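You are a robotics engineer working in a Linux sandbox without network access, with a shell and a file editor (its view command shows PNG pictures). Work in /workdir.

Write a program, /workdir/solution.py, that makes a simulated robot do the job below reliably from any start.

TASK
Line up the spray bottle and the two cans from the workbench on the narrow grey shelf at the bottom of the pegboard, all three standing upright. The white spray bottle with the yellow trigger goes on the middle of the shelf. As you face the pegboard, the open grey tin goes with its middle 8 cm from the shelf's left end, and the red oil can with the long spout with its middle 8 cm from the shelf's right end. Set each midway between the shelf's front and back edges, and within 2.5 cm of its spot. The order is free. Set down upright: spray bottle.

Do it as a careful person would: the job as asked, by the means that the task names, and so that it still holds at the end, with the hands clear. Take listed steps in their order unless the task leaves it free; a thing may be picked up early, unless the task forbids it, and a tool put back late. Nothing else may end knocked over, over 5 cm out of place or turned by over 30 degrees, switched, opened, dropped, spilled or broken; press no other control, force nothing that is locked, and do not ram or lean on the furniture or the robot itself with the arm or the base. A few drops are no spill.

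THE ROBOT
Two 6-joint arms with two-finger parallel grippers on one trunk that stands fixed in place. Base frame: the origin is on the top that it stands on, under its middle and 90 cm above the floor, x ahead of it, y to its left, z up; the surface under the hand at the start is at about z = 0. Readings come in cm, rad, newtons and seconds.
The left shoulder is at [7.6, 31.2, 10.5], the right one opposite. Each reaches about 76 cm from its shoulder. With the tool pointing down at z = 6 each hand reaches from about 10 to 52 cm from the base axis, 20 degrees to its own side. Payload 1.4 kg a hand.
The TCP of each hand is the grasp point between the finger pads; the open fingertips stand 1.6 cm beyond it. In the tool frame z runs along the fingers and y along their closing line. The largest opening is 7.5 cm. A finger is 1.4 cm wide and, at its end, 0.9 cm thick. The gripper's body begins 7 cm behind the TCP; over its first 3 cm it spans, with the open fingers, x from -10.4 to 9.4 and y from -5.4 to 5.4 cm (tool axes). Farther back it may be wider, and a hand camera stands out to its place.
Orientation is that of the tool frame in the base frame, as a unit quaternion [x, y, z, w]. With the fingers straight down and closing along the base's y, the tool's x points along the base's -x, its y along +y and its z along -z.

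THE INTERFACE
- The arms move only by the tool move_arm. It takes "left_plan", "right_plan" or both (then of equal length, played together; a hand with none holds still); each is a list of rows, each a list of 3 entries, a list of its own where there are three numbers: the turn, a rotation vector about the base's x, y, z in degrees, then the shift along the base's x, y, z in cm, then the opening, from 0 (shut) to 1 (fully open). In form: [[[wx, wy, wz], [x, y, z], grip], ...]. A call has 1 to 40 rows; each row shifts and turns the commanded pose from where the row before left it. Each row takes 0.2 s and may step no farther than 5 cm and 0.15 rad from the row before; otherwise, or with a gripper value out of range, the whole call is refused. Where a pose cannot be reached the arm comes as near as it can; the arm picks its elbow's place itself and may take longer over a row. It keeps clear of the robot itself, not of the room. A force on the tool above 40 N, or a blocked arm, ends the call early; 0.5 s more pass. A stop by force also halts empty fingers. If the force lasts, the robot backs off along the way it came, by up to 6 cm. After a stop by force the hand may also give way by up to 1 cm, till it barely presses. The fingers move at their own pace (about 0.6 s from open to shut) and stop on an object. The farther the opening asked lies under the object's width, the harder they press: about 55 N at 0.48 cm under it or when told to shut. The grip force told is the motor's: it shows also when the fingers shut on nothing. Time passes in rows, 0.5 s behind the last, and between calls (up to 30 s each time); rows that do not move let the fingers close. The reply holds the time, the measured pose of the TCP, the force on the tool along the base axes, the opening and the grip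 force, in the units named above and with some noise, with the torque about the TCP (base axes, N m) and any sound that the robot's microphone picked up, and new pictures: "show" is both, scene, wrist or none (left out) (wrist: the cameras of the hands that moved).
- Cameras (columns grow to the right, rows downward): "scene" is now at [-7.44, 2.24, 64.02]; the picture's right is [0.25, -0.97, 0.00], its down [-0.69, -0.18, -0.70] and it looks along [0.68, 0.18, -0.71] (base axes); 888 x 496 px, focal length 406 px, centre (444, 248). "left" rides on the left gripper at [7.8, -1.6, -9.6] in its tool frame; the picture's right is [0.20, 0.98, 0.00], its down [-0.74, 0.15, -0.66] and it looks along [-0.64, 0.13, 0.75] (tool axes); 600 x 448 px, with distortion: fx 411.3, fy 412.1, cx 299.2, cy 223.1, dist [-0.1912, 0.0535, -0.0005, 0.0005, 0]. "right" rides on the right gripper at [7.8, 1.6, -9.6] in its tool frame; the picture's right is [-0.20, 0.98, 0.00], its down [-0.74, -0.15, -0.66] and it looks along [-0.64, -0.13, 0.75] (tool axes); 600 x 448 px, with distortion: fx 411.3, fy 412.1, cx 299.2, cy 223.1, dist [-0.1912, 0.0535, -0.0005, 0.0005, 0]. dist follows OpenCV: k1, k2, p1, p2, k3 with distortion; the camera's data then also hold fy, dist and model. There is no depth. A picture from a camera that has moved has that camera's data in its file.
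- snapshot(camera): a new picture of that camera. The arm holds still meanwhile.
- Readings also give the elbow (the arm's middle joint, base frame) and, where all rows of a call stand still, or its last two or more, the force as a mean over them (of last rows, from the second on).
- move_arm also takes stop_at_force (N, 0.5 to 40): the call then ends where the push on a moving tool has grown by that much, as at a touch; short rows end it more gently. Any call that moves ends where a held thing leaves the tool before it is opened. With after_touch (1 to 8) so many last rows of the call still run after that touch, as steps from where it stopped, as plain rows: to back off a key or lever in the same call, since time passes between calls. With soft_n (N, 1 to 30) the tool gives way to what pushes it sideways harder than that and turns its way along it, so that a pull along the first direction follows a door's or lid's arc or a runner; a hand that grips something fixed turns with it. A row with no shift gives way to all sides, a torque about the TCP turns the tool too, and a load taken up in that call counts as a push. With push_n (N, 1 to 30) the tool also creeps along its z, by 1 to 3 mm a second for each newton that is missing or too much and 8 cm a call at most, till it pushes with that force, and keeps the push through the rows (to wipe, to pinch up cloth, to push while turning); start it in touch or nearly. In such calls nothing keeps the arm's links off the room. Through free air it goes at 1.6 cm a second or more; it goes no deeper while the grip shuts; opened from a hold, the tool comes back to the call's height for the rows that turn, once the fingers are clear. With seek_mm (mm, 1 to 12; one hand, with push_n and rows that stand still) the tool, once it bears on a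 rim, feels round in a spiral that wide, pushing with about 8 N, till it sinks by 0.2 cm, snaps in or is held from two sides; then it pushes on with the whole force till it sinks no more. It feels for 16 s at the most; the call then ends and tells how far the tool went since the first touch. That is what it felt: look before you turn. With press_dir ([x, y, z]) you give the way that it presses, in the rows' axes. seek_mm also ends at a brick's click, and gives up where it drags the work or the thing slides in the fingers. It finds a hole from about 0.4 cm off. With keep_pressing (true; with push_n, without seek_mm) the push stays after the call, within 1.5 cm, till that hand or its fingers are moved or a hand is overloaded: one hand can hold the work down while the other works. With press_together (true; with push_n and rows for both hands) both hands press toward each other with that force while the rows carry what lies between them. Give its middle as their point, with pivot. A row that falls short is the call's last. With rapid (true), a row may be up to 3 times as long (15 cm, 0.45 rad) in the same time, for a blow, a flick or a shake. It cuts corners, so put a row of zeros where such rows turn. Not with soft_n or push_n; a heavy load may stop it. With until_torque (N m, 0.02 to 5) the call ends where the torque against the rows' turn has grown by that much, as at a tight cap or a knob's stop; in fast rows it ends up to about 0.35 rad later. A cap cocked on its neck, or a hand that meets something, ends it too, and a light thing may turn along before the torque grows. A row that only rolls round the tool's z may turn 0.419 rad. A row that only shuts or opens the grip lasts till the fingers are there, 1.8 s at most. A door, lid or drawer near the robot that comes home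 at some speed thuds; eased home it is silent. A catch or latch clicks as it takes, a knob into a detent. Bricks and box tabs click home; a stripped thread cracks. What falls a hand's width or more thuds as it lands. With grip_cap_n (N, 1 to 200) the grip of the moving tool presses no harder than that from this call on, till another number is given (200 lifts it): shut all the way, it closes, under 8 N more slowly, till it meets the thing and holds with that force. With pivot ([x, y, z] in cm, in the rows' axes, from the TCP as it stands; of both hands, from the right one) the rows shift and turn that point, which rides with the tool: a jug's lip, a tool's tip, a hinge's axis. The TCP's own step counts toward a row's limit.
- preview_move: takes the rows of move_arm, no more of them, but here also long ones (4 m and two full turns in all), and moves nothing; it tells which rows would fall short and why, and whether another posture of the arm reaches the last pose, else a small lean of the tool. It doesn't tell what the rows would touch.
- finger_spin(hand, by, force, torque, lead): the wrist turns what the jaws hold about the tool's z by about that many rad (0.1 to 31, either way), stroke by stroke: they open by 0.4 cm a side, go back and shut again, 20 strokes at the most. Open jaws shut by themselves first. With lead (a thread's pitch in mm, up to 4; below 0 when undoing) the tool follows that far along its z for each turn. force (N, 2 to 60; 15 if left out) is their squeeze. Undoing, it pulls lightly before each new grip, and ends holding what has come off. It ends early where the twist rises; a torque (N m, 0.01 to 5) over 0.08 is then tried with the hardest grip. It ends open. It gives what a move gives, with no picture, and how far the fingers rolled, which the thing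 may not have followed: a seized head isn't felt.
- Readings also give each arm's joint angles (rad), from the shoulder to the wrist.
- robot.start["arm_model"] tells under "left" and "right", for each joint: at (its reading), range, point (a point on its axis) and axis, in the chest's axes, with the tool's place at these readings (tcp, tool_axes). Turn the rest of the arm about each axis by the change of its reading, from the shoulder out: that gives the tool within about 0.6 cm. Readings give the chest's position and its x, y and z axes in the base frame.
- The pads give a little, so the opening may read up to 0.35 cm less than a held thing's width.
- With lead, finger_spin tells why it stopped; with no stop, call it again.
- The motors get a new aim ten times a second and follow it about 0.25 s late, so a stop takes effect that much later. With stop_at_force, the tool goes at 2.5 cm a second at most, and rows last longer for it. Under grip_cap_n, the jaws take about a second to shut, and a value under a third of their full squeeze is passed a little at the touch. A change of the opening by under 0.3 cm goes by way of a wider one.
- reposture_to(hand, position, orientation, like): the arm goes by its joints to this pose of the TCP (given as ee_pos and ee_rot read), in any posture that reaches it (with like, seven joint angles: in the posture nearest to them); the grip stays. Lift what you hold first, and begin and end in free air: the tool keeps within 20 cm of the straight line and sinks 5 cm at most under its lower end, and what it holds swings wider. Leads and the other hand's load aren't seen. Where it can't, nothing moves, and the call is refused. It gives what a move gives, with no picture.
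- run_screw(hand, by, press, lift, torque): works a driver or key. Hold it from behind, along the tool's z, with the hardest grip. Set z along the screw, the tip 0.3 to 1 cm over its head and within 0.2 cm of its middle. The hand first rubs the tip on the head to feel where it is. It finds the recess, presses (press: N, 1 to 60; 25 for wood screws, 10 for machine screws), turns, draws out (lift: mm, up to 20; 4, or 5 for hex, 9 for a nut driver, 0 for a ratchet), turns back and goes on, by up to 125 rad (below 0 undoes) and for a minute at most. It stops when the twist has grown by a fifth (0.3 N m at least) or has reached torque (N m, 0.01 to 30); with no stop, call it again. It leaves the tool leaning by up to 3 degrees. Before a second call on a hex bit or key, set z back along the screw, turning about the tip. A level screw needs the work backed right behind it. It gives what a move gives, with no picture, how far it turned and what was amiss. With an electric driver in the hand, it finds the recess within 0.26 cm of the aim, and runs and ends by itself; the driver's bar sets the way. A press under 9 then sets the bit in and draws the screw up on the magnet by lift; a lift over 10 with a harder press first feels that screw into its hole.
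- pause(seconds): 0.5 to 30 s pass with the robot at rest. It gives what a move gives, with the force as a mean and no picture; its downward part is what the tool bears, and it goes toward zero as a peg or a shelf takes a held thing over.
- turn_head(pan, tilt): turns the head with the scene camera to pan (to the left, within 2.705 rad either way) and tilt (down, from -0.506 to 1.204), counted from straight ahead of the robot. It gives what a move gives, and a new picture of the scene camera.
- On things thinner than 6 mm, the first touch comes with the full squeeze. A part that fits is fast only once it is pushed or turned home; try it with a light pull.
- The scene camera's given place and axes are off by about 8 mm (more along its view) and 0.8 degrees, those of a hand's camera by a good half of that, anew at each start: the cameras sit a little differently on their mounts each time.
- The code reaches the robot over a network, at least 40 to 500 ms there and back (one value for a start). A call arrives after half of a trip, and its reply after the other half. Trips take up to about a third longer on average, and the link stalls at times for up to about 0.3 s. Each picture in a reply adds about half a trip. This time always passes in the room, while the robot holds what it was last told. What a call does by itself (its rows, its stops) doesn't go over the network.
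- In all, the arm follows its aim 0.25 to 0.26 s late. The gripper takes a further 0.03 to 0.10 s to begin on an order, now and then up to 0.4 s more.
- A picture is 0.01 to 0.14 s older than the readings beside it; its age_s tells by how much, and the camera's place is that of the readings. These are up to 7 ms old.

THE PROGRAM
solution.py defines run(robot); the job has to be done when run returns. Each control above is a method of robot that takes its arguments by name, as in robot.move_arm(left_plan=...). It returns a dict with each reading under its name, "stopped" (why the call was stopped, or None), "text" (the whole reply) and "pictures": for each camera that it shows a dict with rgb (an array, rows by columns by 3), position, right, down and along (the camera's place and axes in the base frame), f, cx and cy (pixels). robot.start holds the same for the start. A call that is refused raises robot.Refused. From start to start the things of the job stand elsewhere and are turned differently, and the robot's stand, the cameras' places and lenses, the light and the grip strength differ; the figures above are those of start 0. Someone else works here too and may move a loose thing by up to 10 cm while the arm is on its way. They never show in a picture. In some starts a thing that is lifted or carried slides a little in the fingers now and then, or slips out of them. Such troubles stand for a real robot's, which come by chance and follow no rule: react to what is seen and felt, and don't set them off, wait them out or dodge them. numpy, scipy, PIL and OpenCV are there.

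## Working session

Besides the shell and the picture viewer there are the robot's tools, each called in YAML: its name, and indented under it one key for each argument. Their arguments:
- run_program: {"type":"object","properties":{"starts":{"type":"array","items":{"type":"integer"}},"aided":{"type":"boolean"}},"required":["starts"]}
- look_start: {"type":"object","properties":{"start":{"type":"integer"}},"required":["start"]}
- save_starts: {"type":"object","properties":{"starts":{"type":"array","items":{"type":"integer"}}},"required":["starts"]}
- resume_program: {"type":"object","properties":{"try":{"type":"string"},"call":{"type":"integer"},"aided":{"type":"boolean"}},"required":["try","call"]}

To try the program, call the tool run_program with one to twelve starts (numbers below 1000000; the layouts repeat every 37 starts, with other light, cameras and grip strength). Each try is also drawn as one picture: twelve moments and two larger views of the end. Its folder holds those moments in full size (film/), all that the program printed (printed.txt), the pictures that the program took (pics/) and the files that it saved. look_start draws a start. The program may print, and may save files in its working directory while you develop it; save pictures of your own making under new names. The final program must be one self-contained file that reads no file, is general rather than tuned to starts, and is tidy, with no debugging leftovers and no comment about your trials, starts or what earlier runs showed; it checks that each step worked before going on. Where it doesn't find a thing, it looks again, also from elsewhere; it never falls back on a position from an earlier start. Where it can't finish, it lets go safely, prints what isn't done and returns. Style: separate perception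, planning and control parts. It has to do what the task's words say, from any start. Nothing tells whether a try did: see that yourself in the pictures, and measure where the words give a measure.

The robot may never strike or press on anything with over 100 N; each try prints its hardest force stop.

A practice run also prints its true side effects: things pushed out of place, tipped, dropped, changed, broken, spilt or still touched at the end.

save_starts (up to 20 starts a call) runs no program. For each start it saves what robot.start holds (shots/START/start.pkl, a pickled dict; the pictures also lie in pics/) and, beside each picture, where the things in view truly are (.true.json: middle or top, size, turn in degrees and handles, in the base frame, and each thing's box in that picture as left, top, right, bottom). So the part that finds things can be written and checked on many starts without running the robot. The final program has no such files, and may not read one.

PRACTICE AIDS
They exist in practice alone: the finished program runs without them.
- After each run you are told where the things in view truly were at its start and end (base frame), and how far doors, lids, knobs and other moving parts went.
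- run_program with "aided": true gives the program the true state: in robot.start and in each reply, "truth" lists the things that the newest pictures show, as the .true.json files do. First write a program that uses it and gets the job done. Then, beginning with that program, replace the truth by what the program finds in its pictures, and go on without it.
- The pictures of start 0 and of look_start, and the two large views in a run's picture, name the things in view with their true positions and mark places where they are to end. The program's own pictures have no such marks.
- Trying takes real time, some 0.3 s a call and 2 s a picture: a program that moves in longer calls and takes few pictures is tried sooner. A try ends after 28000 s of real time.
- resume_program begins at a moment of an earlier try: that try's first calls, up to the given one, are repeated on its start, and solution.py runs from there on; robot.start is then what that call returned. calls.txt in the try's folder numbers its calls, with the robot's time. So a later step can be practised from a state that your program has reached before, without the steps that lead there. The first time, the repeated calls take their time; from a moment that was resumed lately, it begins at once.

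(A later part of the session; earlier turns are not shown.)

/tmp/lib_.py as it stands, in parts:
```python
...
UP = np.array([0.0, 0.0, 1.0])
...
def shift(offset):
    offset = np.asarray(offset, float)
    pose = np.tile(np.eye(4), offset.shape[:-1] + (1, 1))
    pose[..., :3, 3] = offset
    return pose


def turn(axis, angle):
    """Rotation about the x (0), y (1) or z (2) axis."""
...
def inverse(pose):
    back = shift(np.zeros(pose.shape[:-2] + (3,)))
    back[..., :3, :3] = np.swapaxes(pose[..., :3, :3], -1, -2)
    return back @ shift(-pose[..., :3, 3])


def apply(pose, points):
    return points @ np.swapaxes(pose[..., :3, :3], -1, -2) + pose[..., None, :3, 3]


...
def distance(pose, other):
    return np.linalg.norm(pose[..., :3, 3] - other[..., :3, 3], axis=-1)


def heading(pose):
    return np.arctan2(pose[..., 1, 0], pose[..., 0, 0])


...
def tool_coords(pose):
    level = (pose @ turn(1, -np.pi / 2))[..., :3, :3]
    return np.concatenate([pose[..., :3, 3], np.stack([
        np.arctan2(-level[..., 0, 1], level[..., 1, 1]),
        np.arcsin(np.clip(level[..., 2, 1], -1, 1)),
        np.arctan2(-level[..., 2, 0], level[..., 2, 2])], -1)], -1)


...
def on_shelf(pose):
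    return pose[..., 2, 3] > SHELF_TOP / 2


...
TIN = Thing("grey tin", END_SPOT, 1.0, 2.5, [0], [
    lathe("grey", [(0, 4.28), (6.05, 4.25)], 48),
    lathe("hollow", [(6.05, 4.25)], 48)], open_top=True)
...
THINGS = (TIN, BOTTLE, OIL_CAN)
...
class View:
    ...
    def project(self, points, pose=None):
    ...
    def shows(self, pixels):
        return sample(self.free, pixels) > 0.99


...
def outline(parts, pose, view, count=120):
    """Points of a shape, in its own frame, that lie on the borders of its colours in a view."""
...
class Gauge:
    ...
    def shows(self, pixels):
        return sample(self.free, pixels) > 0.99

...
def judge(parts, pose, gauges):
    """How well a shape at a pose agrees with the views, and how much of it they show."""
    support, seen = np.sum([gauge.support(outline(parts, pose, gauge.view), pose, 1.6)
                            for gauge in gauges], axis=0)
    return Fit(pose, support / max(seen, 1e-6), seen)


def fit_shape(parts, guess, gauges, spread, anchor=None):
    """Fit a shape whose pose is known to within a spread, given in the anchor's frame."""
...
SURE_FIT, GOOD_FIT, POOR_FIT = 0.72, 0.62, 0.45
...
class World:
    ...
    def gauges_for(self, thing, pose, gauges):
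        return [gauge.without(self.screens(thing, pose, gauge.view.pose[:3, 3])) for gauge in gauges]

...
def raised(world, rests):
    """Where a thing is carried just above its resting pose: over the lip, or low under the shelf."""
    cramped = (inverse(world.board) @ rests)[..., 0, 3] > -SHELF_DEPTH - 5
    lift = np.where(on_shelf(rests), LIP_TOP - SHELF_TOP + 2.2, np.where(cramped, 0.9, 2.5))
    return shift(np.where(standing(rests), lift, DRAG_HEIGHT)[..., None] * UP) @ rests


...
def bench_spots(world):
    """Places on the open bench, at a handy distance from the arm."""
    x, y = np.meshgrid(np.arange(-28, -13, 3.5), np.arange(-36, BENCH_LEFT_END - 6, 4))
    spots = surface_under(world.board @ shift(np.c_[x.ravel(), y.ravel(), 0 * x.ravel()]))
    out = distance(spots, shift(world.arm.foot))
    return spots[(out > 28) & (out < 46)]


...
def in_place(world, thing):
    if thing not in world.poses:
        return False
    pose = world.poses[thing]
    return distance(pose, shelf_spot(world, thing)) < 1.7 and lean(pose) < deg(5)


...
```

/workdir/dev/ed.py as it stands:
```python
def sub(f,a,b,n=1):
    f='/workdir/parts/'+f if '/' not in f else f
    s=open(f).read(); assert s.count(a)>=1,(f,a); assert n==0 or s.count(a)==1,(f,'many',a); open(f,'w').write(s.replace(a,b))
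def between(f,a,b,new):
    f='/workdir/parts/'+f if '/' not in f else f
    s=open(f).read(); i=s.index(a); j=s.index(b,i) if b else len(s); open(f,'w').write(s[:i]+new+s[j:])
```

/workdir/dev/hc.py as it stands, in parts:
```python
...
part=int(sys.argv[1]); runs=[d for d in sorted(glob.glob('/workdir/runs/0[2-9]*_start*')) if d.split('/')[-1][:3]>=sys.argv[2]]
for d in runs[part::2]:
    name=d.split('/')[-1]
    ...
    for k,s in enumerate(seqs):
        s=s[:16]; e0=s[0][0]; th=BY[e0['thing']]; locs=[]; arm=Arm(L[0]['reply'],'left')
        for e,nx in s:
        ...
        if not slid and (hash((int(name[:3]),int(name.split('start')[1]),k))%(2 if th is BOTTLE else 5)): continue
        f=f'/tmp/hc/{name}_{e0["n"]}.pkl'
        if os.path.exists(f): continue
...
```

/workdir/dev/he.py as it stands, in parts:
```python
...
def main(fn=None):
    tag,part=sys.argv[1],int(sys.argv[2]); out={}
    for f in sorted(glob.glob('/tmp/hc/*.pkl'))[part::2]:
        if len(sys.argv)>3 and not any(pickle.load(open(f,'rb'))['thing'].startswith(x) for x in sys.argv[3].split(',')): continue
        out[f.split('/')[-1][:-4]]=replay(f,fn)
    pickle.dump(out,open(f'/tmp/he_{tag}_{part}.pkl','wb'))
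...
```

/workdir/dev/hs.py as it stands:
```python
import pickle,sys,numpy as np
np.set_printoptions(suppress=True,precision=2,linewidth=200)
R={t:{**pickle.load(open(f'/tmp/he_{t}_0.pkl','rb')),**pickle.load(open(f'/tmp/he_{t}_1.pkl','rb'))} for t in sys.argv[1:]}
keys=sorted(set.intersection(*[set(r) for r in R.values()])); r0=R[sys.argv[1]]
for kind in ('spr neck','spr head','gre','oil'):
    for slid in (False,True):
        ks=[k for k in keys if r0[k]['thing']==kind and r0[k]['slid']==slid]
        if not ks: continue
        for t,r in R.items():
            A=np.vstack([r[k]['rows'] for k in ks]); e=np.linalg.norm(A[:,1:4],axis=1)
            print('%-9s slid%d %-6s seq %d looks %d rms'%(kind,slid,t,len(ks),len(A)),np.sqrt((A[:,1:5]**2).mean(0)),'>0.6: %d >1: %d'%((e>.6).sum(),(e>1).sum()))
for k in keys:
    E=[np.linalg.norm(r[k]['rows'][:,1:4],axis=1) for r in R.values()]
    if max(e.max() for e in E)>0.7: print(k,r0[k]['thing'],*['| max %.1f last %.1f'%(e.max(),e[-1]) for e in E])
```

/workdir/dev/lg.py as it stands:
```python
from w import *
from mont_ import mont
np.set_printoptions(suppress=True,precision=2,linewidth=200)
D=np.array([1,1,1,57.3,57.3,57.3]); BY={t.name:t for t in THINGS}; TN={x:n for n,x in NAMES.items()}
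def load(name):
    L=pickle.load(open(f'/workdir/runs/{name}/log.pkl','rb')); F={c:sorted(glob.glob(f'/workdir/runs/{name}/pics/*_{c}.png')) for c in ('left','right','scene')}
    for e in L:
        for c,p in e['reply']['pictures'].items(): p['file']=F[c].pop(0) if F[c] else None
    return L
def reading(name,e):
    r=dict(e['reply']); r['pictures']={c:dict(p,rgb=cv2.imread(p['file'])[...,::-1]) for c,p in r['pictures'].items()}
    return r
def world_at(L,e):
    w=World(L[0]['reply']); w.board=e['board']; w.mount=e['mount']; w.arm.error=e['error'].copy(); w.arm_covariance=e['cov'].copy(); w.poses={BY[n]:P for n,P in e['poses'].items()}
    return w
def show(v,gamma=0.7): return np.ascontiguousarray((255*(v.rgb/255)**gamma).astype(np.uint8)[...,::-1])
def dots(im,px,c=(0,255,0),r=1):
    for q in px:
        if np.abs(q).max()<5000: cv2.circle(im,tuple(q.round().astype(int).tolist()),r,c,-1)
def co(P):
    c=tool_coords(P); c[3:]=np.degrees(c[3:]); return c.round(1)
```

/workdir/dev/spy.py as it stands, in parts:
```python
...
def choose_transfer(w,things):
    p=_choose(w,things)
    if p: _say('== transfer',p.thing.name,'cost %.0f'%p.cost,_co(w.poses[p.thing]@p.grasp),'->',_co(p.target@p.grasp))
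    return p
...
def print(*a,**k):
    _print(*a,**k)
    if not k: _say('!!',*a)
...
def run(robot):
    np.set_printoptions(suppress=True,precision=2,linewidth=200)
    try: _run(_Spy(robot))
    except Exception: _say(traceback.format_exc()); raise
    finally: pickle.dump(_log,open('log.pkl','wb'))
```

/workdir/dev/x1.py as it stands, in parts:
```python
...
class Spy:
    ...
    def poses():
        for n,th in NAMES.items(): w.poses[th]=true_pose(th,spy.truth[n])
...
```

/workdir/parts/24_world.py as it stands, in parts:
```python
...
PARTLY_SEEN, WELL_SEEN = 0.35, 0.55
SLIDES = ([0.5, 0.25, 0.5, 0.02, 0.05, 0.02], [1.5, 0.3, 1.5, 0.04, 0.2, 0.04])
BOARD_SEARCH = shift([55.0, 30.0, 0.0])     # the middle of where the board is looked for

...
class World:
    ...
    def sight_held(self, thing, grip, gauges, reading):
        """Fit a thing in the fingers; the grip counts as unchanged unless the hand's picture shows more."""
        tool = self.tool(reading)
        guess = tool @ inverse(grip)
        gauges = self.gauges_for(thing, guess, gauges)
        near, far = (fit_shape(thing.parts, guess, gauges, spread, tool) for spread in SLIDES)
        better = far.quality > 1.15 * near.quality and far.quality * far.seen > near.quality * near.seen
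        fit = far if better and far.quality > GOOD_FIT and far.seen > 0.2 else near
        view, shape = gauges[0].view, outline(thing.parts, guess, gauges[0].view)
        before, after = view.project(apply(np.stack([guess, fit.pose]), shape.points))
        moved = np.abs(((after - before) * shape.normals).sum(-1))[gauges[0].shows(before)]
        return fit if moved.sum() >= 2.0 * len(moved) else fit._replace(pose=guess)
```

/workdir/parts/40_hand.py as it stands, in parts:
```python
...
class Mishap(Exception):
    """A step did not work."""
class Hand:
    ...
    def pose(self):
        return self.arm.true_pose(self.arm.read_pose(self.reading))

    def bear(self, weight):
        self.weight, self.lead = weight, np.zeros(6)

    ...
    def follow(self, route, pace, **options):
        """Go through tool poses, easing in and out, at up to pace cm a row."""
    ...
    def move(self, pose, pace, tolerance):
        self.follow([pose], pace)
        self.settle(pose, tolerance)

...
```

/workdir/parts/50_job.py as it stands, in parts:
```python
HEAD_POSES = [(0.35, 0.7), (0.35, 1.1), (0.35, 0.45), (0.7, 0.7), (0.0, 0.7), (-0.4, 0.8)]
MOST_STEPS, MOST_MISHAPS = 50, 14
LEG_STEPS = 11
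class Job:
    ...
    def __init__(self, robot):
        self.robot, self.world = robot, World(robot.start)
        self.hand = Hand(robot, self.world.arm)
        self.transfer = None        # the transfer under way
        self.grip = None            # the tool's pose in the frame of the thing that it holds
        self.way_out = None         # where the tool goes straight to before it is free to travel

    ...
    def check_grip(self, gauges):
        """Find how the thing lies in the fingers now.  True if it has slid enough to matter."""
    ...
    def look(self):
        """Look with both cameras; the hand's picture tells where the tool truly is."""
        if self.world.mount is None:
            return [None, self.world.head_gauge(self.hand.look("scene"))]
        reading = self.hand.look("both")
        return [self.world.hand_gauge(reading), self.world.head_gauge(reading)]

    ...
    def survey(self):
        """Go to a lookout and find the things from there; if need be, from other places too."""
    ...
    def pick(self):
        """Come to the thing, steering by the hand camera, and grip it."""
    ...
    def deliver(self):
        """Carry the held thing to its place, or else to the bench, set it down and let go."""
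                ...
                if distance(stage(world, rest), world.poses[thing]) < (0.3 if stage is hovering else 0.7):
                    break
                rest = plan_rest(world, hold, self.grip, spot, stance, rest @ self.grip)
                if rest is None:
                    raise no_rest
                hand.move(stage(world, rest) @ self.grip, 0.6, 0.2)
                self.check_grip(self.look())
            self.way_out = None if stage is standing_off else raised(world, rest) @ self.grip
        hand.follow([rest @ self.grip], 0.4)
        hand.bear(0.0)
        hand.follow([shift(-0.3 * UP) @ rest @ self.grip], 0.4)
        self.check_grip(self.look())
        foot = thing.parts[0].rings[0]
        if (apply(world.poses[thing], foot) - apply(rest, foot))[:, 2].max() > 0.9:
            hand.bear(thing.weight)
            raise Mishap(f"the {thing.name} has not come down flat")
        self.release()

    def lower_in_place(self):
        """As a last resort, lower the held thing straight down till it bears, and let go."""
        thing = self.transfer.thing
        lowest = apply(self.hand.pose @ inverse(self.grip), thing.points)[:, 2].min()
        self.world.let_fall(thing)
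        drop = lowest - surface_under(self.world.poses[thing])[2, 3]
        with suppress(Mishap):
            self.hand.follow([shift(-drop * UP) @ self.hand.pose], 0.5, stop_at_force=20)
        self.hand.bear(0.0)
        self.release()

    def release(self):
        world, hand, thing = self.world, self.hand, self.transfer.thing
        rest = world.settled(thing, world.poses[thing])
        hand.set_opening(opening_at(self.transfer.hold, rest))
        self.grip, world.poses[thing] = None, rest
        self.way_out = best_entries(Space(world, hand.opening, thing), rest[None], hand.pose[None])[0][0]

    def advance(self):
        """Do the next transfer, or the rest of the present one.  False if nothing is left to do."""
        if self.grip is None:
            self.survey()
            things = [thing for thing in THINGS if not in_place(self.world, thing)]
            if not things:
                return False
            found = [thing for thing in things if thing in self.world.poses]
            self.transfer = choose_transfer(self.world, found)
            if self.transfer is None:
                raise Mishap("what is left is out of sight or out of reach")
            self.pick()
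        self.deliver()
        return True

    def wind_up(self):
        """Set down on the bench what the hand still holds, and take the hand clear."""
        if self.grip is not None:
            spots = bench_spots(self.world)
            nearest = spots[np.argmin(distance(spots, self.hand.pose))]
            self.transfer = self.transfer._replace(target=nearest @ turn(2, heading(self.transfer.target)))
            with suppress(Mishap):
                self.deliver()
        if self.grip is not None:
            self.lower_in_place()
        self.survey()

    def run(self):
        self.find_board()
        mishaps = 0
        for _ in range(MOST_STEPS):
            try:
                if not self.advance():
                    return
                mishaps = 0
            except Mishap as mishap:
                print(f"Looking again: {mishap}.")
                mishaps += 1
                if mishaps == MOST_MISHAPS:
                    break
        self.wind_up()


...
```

```bash
cd /workdir/dev && tail -40 ../runs/027_start130/log.txt | grep -v hand_gauge | cut -c1-170; cat ed.py
```

```text
      sight_held spr q0.34 s0.36 err [1.19 0.11 1.1 ] tilt 0.8/3 yaw -5 true [51.0, 21.9, 38.3] ng2 grip [-1.  -0.   0.2 -1.4  8.1  0.4] 0.6s
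420 t884 advance/deliver rows 4  [51.7 21.3 42.6 -0.  -1.3  3.2] w 2.68 lead [ 0.5 -1.1  1.   2.3  0.5  0.2] F [-1.  2. -6.] 
421 t885 advance/deliver rows 3  [51.7 21.4 42.6  0.2 -1.3  3.2] w 2.68 lead [ 0.7 -1.   0.8  3.   0.7 -0. ] F [-1. -1. -2.] 
422 t886 advance/deliver rows 3  [51.7 21.3 42.6  0.1 -1.3  3.3] w 2.68 lead [ 0.7 -1.   0.6  3.   0.9 -0.2] F [-2.  1. -6.] 
423 t888 advance/deliver rows 3  [51.7 21.5 42.7 -0.  -1.3  3.5] w 2.68 lead [ 0.8 -1.   0.5  3.   1.1 -0.5] F [-2.  1. -6.] 
424 t888 advance/deliver/look rows 1 both [51.7 21.5 42.7 -0.  -1.3  3.5] w 2.68 lead [ 0.8 -1.   0.5  3.   1.1 -0.5] F [-2.  0. -6.] 
      sight_held spr q0.34 s0.34 err [1.2  0.11 1.08] tilt 0.6/3 yaw -5 true [51.0, 21.9, 38.3] ng2 grip [-1.  -0.   0.2 -1.4  8.1  0.4] 0.6s
425 t891 advance/deliver rows 4  [51.7 21.4 42.6 -0.2 -1.4  3.6] w 2.68 lead [ 0.8 -1.   0.5  3.   1.1 -0.5] F [-2.  1. -7.] 
426 t892 advance/deliver rows 3  [51.6 21.3 42.6 -0.1 -1.5  3.6] w 2.68 lead [ 0.6 -1.1  0.9  3.   0.8 -0.5] F [2. 0. 2.] 
427 t893 advance/deliver rows 3  [51.7 21.3 42.6 -0.1 -1.5  3.5] w 2.68 lead [ 0.7 -1.1  0.9  3.   0.7 -0.6] F [ 3. -1.  2.] 
428 t894 advance/deliver rows 3  [51.7 21.3 42.6 -0.2 -1.6  3.4] w 2.68 lead [ 0.6 -1.1  1.   3.   0.7 -0.6] F [2. 0. 3.] 
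429 t895 advance/deliver/look rows 1 both [51.7 21.3 42.6 -0.1 -1.5  3.5] w 2.68 lead [ 0.6 -1.1  1.   3.   0.7 -0.6] F [ 2. -0.  1.] 
      sight_held spr q0.33 s0.35 err [1.26 0.09 1.08] tilt 0.8/3 yaw -5 true [51.0, 21.9, 38.3] ng2 grip [-1.  -0.   0.2 -1.4  8.1  0.4] 0.6s
430 t899 advance/deliver rows 10  [51.9 21.4 42.   0.2 -2.5 -0.2] w 2.68 lead [ 0.6 -1.1  1.   3.   0.7 -0.6] F [4. 0. 0.] 
431 t902 advance/deliver rows 12  [52.  21.1 41.3  0.3 -1.5  1.5] w 2.68 lead [0. 0. 0. 0. 0. 0.] F [0. 0. 4.] 
432 t903 advance/deliver/look rows 1 both [52.  21.1 41.3  0.2 -1.6  1.4] w 2.68 lead [0. 0. 0. 0. 0. 0.] F [0. 0. 4.] 
      sight_held spr q0.36 s0.35 err [1.19 0.09 1.16] tilt 2.9/2 yaw -4 true [51.4, 21.7, 37.1] ng2 grip [-1.  -0.   0.2 -1.4  8.1  0.4] 0.7s
!! Looking again: the spray bottle has not come down flat.
433 t904 wind_up/deliver/look rows 1 both [51.9 21.2 41.5  0.4 -1.4  1.2] w 2.68 lead [0. 0. 0. 0. 0. 0.] F [-1.  1.  5.] 
434 t908 wind_up/lower_in_place rows 13  [52.5 20.7 41.7  0.5 -1.6 -1.8] w 2.68 lead [0. 0. 0. 0. 0. 0.] F [ 2. -0.  1.] 
435 t909 wind_up/lower_in_place/release rows 2  [52.6 20.7 42.2  0.4 -2.2 -3.1] w 5.98 lead [0. 0. 0. 0. 0. 0.] F [ 1. -1. -1.] 
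436 t912 wind_up/survey/rise/back_out rows 13  [47.1 20.  42.1 -0.2 -2.7 -3.3] w 5.98 lead [0. 0. 0. 0. 0. 0.] F [3. 0. 2.] 
437 t914 wind_up/survey/rise/back_out rows 3  [46.7 20.4 41.9  0.3 -2.4 -2.9] w 5.98 lead [ 0.6 -0.9  0.6  0.5  0.1  0.3] F [ 1. -1. -1.] 
438 t916 wind_up/survey/travel rows 8  [40.8 27.7 39.5  4.9 -1.4  9.2] w 5.98 lead [ 0.6 -0.9  0.6  0.5  0.1  0.3] F [ 0. -1.  2.] 
439 t917 wind_up/survey/travel/watch/look rows 1 both [40.8 27.7 39.5  4.9 -1.4  9.2] w 5.98 lead [ 0.6 -0.9  0.6  0.5  0.1  0.3] F [ 1. -1.  0.] 
440 t920 wind_up/survey/travel rows 8  [34.7 34.9 37.2  9.4 -1.1 20.9] w 5.98 lead [ 0.6 -0.9  0.6  0.5  0.1  0.3] F [ 0. -1. -4.] 
441 t920 wind_up/survey/travel/watch/look rows 1 both [34.7 34.9 37.2  9.3 -1.2 20.8] w 5.98 lead [ 0.6 -0.9  0.6  0.5  0.1  0.3] F [ 2. -1. -0.] 
442 t923 wind_up/survey/travel rows 8  [29.5 41.4 35.2 12.8 -1.2 31.3] w 5.98 lead [ 0.6 -0.9  0.6  0.5  0.1  0.3] F [ 1. -1. -2.] 
443 t924 wind_up/survey/travel/watch/look rows 1 both [29.5 41.4 35.2 12.8 -1.2 31.3] w 5.98 lead [ 0.6 -0.9  0.6  0.5  0.1  0.3] F [-0. -1. -2.] 
444 t927 wind_up/survey/travel rows 8  [24.3 47.8 33.  16.7 -0.3 41.9] w 5.98 lead [ 0.6 -0.9  0.6  0.5  0.1  0.3] F [ 1. -2. -3.] 
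445 t928 wind_up/survey/look rows 1 both [24.3 47.9 33.  16.6 -0.3 41.9] w 5.98 lead [ 0.6 -0.9  0.6  0.5  0.1  0.3] F [ 2. -0. -3.] 
!! Not done: the grey tin does not stand on its spot.
def sub(f,a,b,n=1):
    f='/workdir/parts/'+f if '/' not in f else f
    s=open(f).read(); assert s.count(a)>=1,(f,a); assert n==0 or s.count(a)==1,(f,'many',a); open(f,'w').write(s.replace(a,b))
def between(f,a,b,new):
    f='/workdir/parts/'+f if '/' not in f else f
    s=open(f).read(); i=s.index(a); j=s.index(b,i) if b else len(s); open(f,'w').write(s[:i]+new+s[j:])
```

```bash
cd /workdir/dev && export OMP_NUM_THREADS=1; sed 's/s=s\[:16\]/s=s[:45]/; s/runs\[part::2\]/["\/workdir\/runs\/027_start130"]/; s/{e0\["n"\]}.pkl/{e0["n"]}L.pkl/' hc.py > /tmp/hc2.py; PYTHONPATH=. python /tmp/hc2.py 0 021; ls /tmp/hc | grep L.pkl; cat > hv2.py <<'E'
from he import *
A=([0.5, 0.25, 0.5, 0.02, 0.05, 0.02], [1.5, 0.3, 1.5, 0.04, 0.2, 0.04]); B=([0.7,0.25,0.2,0.02,0.05,0.02],[1.8,0.3,0.5,0.04,0.2,0.04])
def sight_held(self, thing, grip, gauges, reading):
        tool = self.tool(reading)
        guess = tool @ inverse(grip)
        gauges = self.gauges_for(thing, guess, gauges)
        anchor = tool @ turn(1, -tool_coords(tool)[5])
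        near, far = (fit_shape(thing.parts, guess, gauges, spread, anchor) for spread in (A if thing is TIN else B))
        better = far.quality > 1.15 * near.quality and far.quality * far.seen > near.quality * near.seen
        fit = far if better and far.quality > GOOD_FIT and far.seen > 0.2 else near
        view, shape = gauges[0].view, outline(thing.parts, guess, gauges[0].view)
        before, after = view.project(apply(np.stack([guess, fit.pose]), shape.points))
        moved = np.abs(((after - before) * shape.normals).sum(-1))[gauges[0].shows(before)]
        kept = judge(thing.parts, guess, gauges)
        return fit if moved.sum() >= 2.0 * len(moved) and fit.quality > kept.quality + 0.03 else fit._replace(pose=guess)
if __name__=='__main__': main(sight_held)
E
time (python hv2.py v4 0 & python hv2.py v4 1; wait) 2>&1 | tail -3; python hs.py base v1 v4
```

```text
spr neck  slid0 base   seq 15 looks 131 rms [0.11 0.12 0.15 0.52] >0.6: 0 >1: 0
spr neck  slid0 v1     seq 15 looks 131 rms [0.11 0.12 0.13 0.52] >0.6: 0 >1: 0
spr neck  slid0 v4     seq 15 looks 131 rms [0.11 0.12 0.13 0.52] >0.6: 0 >1: 0
spr neck  slid1 base   seq 10 looks 104 rms [0.21 0.15 0.18 1.27] >0.6: 8 >1: 0
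spr neck  slid1 v1     seq 10 looks 104 rms [0.2  0.15 0.16 1.39] >0.6: 2 >1: 0
spr neck  slid1 v4     seq 10 looks 104 rms [0.18 0.14 0.16 1.13] >0.6: 2 >1: 0
spr head  slid0 base   seq 9 looks 71 rms [0.19 0.14 0.14 0.83] >0.6: 1 >1: 0
spr head  slid0 v1     seq 9 looks 71 rms [0.1  0.14 0.11 0.6 ] >0.6: 0 >1: 0
spr head  slid0 v4     seq 9 looks 71 rms [0.1  0.14 0.11 0.6 ] >0.6: 0 >1: 0
spr head  slid1 base   seq 8 looks 59 rms [0.28 0.13 0.15 1.15] >0.6: 0 >1: 0
spr head  slid1 v1     seq 8 looks 59 rms [0.25 0.13 0.13 1.03] >0.6: 1 >1: 0
spr head  slid1 v4     seq 8 looks 59 rms [0.25 0.13 0.13 1.02] >0.6: 1 >1: 0
gre       slid0 base   seq 8 looks 76 rms [0.17 0.14 0.08 0.73] >0.6: 0 >1: 0
gre       slid0 v1     seq 8 looks 76 rms [0.17 0.14 0.14 2.27] >0.6: 0 >1: 0
gre       slid0 v4     seq 8 looks 76 rms [0.17 0.14 0.08 0.77] >0.6: 0 >1: 0
gre       slid1 base   seq 22 looks 213 rms [0.19 0.21 0.17 1.47] >0.6: 17 >1: 0
gre       slid1 v1     seq 22 looks 213 rms [0.27 0.22 0.31 1.05] >0.6: 19 >1: 3
gre       slid1 v4     seq 22 looks 213 rms [0.2  0.21 0.24 1.91] >0.6: 18 >1: 1
oil       slid0 base   seq 7 looks 55 rms [0.13 0.16 0.12 0.8 ] >0.6: 0 >1: 0
oil       slid0 v1     seq 7 looks 55 rms [0.14 0.16 0.12 0.78] >0.6: 0 >1: 0
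oil       slid0 v4     seq 7 looks 55 rms [0.14 0.16 0.12 0.78] >0.6: 0 >1: 0
oil       slid1 base   seq 40 looks 365 rms [0.32 0.19 0.36 1.41] >0.6: 35 >1: 15
oil       slid1 v1     seq 40 looks 365 rms [0.28 0.2  0.29 1.68] >0.6: 28 >1: 8
oil       slid1 v4     seq 40 looks 365 rms [0.27 0.2  0.3  1.67] >0.6: 30 >1: 8
021_start36_22 gre | max 0.8 last 0.1 | max 0.8 last 0.1 | max 0.8 last 0.1
021_start5_21 gre | max 0.9 last 0.2 | max 0.9 last 0.2 | max 0.9 last 0.2
022_start11_75 oil | max 3.3 last 1.0 | max 2.7 last 1.0 | max 2.7 last 1.0
022_start1_23 gre | max 0.7 last 0.2 | max 0.7 last 0.2 | max 0.7 last 0.2
022_start32_73 gre | max 0.3 last 0.2 | max 2.9 last 0.2 | max 0.3 last 0.2
022_start5_28 spr neck | max 0.9 last 0.4 | max 0.8 last 0.3 | max 0.8 last 0.3
023_start19_34 oil | max 1.0 last 0.2 | max 0.9 last 0.2 | max 0.9 last 0.2
023_start32_127 oil | max 1.3 last 1.1 | max 1.0 last 0.4 | max 1.0 last 0.4
024_start1_22 gre | max 1.0 last 1.0 | max 1.0 last 1.0 | max 1.0 last 1.0
024_start27_32 oil | max 0.7 last 0.7 | max 0.8 last 0.8 | max 0.8 last 0.8
024_start27_87 oil | max 0.9 last 0.4 | max 0.6 last 0.5 | max 1.0 last 0.3
024_start7_45 oil | max 0.8 last 0.7 | max 0.8 last 0.7 | max 0.8 last 0.7
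026_start118_21 gre | max 0.9 last 0.3 | max 0.8 last 0.1 | max 0.9 last 0.2
026_start120_67 gre | max 0.8 last 0.2 | max 0.2 last 0.1 | max 0.8 last 0.2
027_start128_65 gre | max 0.3 last 0.2 | max 2.8 last 0.1 | max 2.7 last 0.2
027_start129_124 oil | max 1.5 last 0.3 | max 1.5 last 0.5 | max 1.5 last 0.2
027_start130_172 spr neck | max 0.7 last 0.2 | max 0.3 last 0.3 | max 0.3 last 0.2Traceback (most recent call last):
  File "/tmp/hc2.py", line 2, in <module>
    from lg import *
  File "/workdir/dev/lg.py", line 1, in <module>
    from w import *
  File "/workdir/dev/w.py", line 7, in <module>
    from lib_ import *
  File "/tmp/lib_.py", line 13, in <module>
    import cv2
ModuleNotFoundError: No module named 'cv2'

real	8m28.317s
user	15m26.435s
sys	0m43.182s
```

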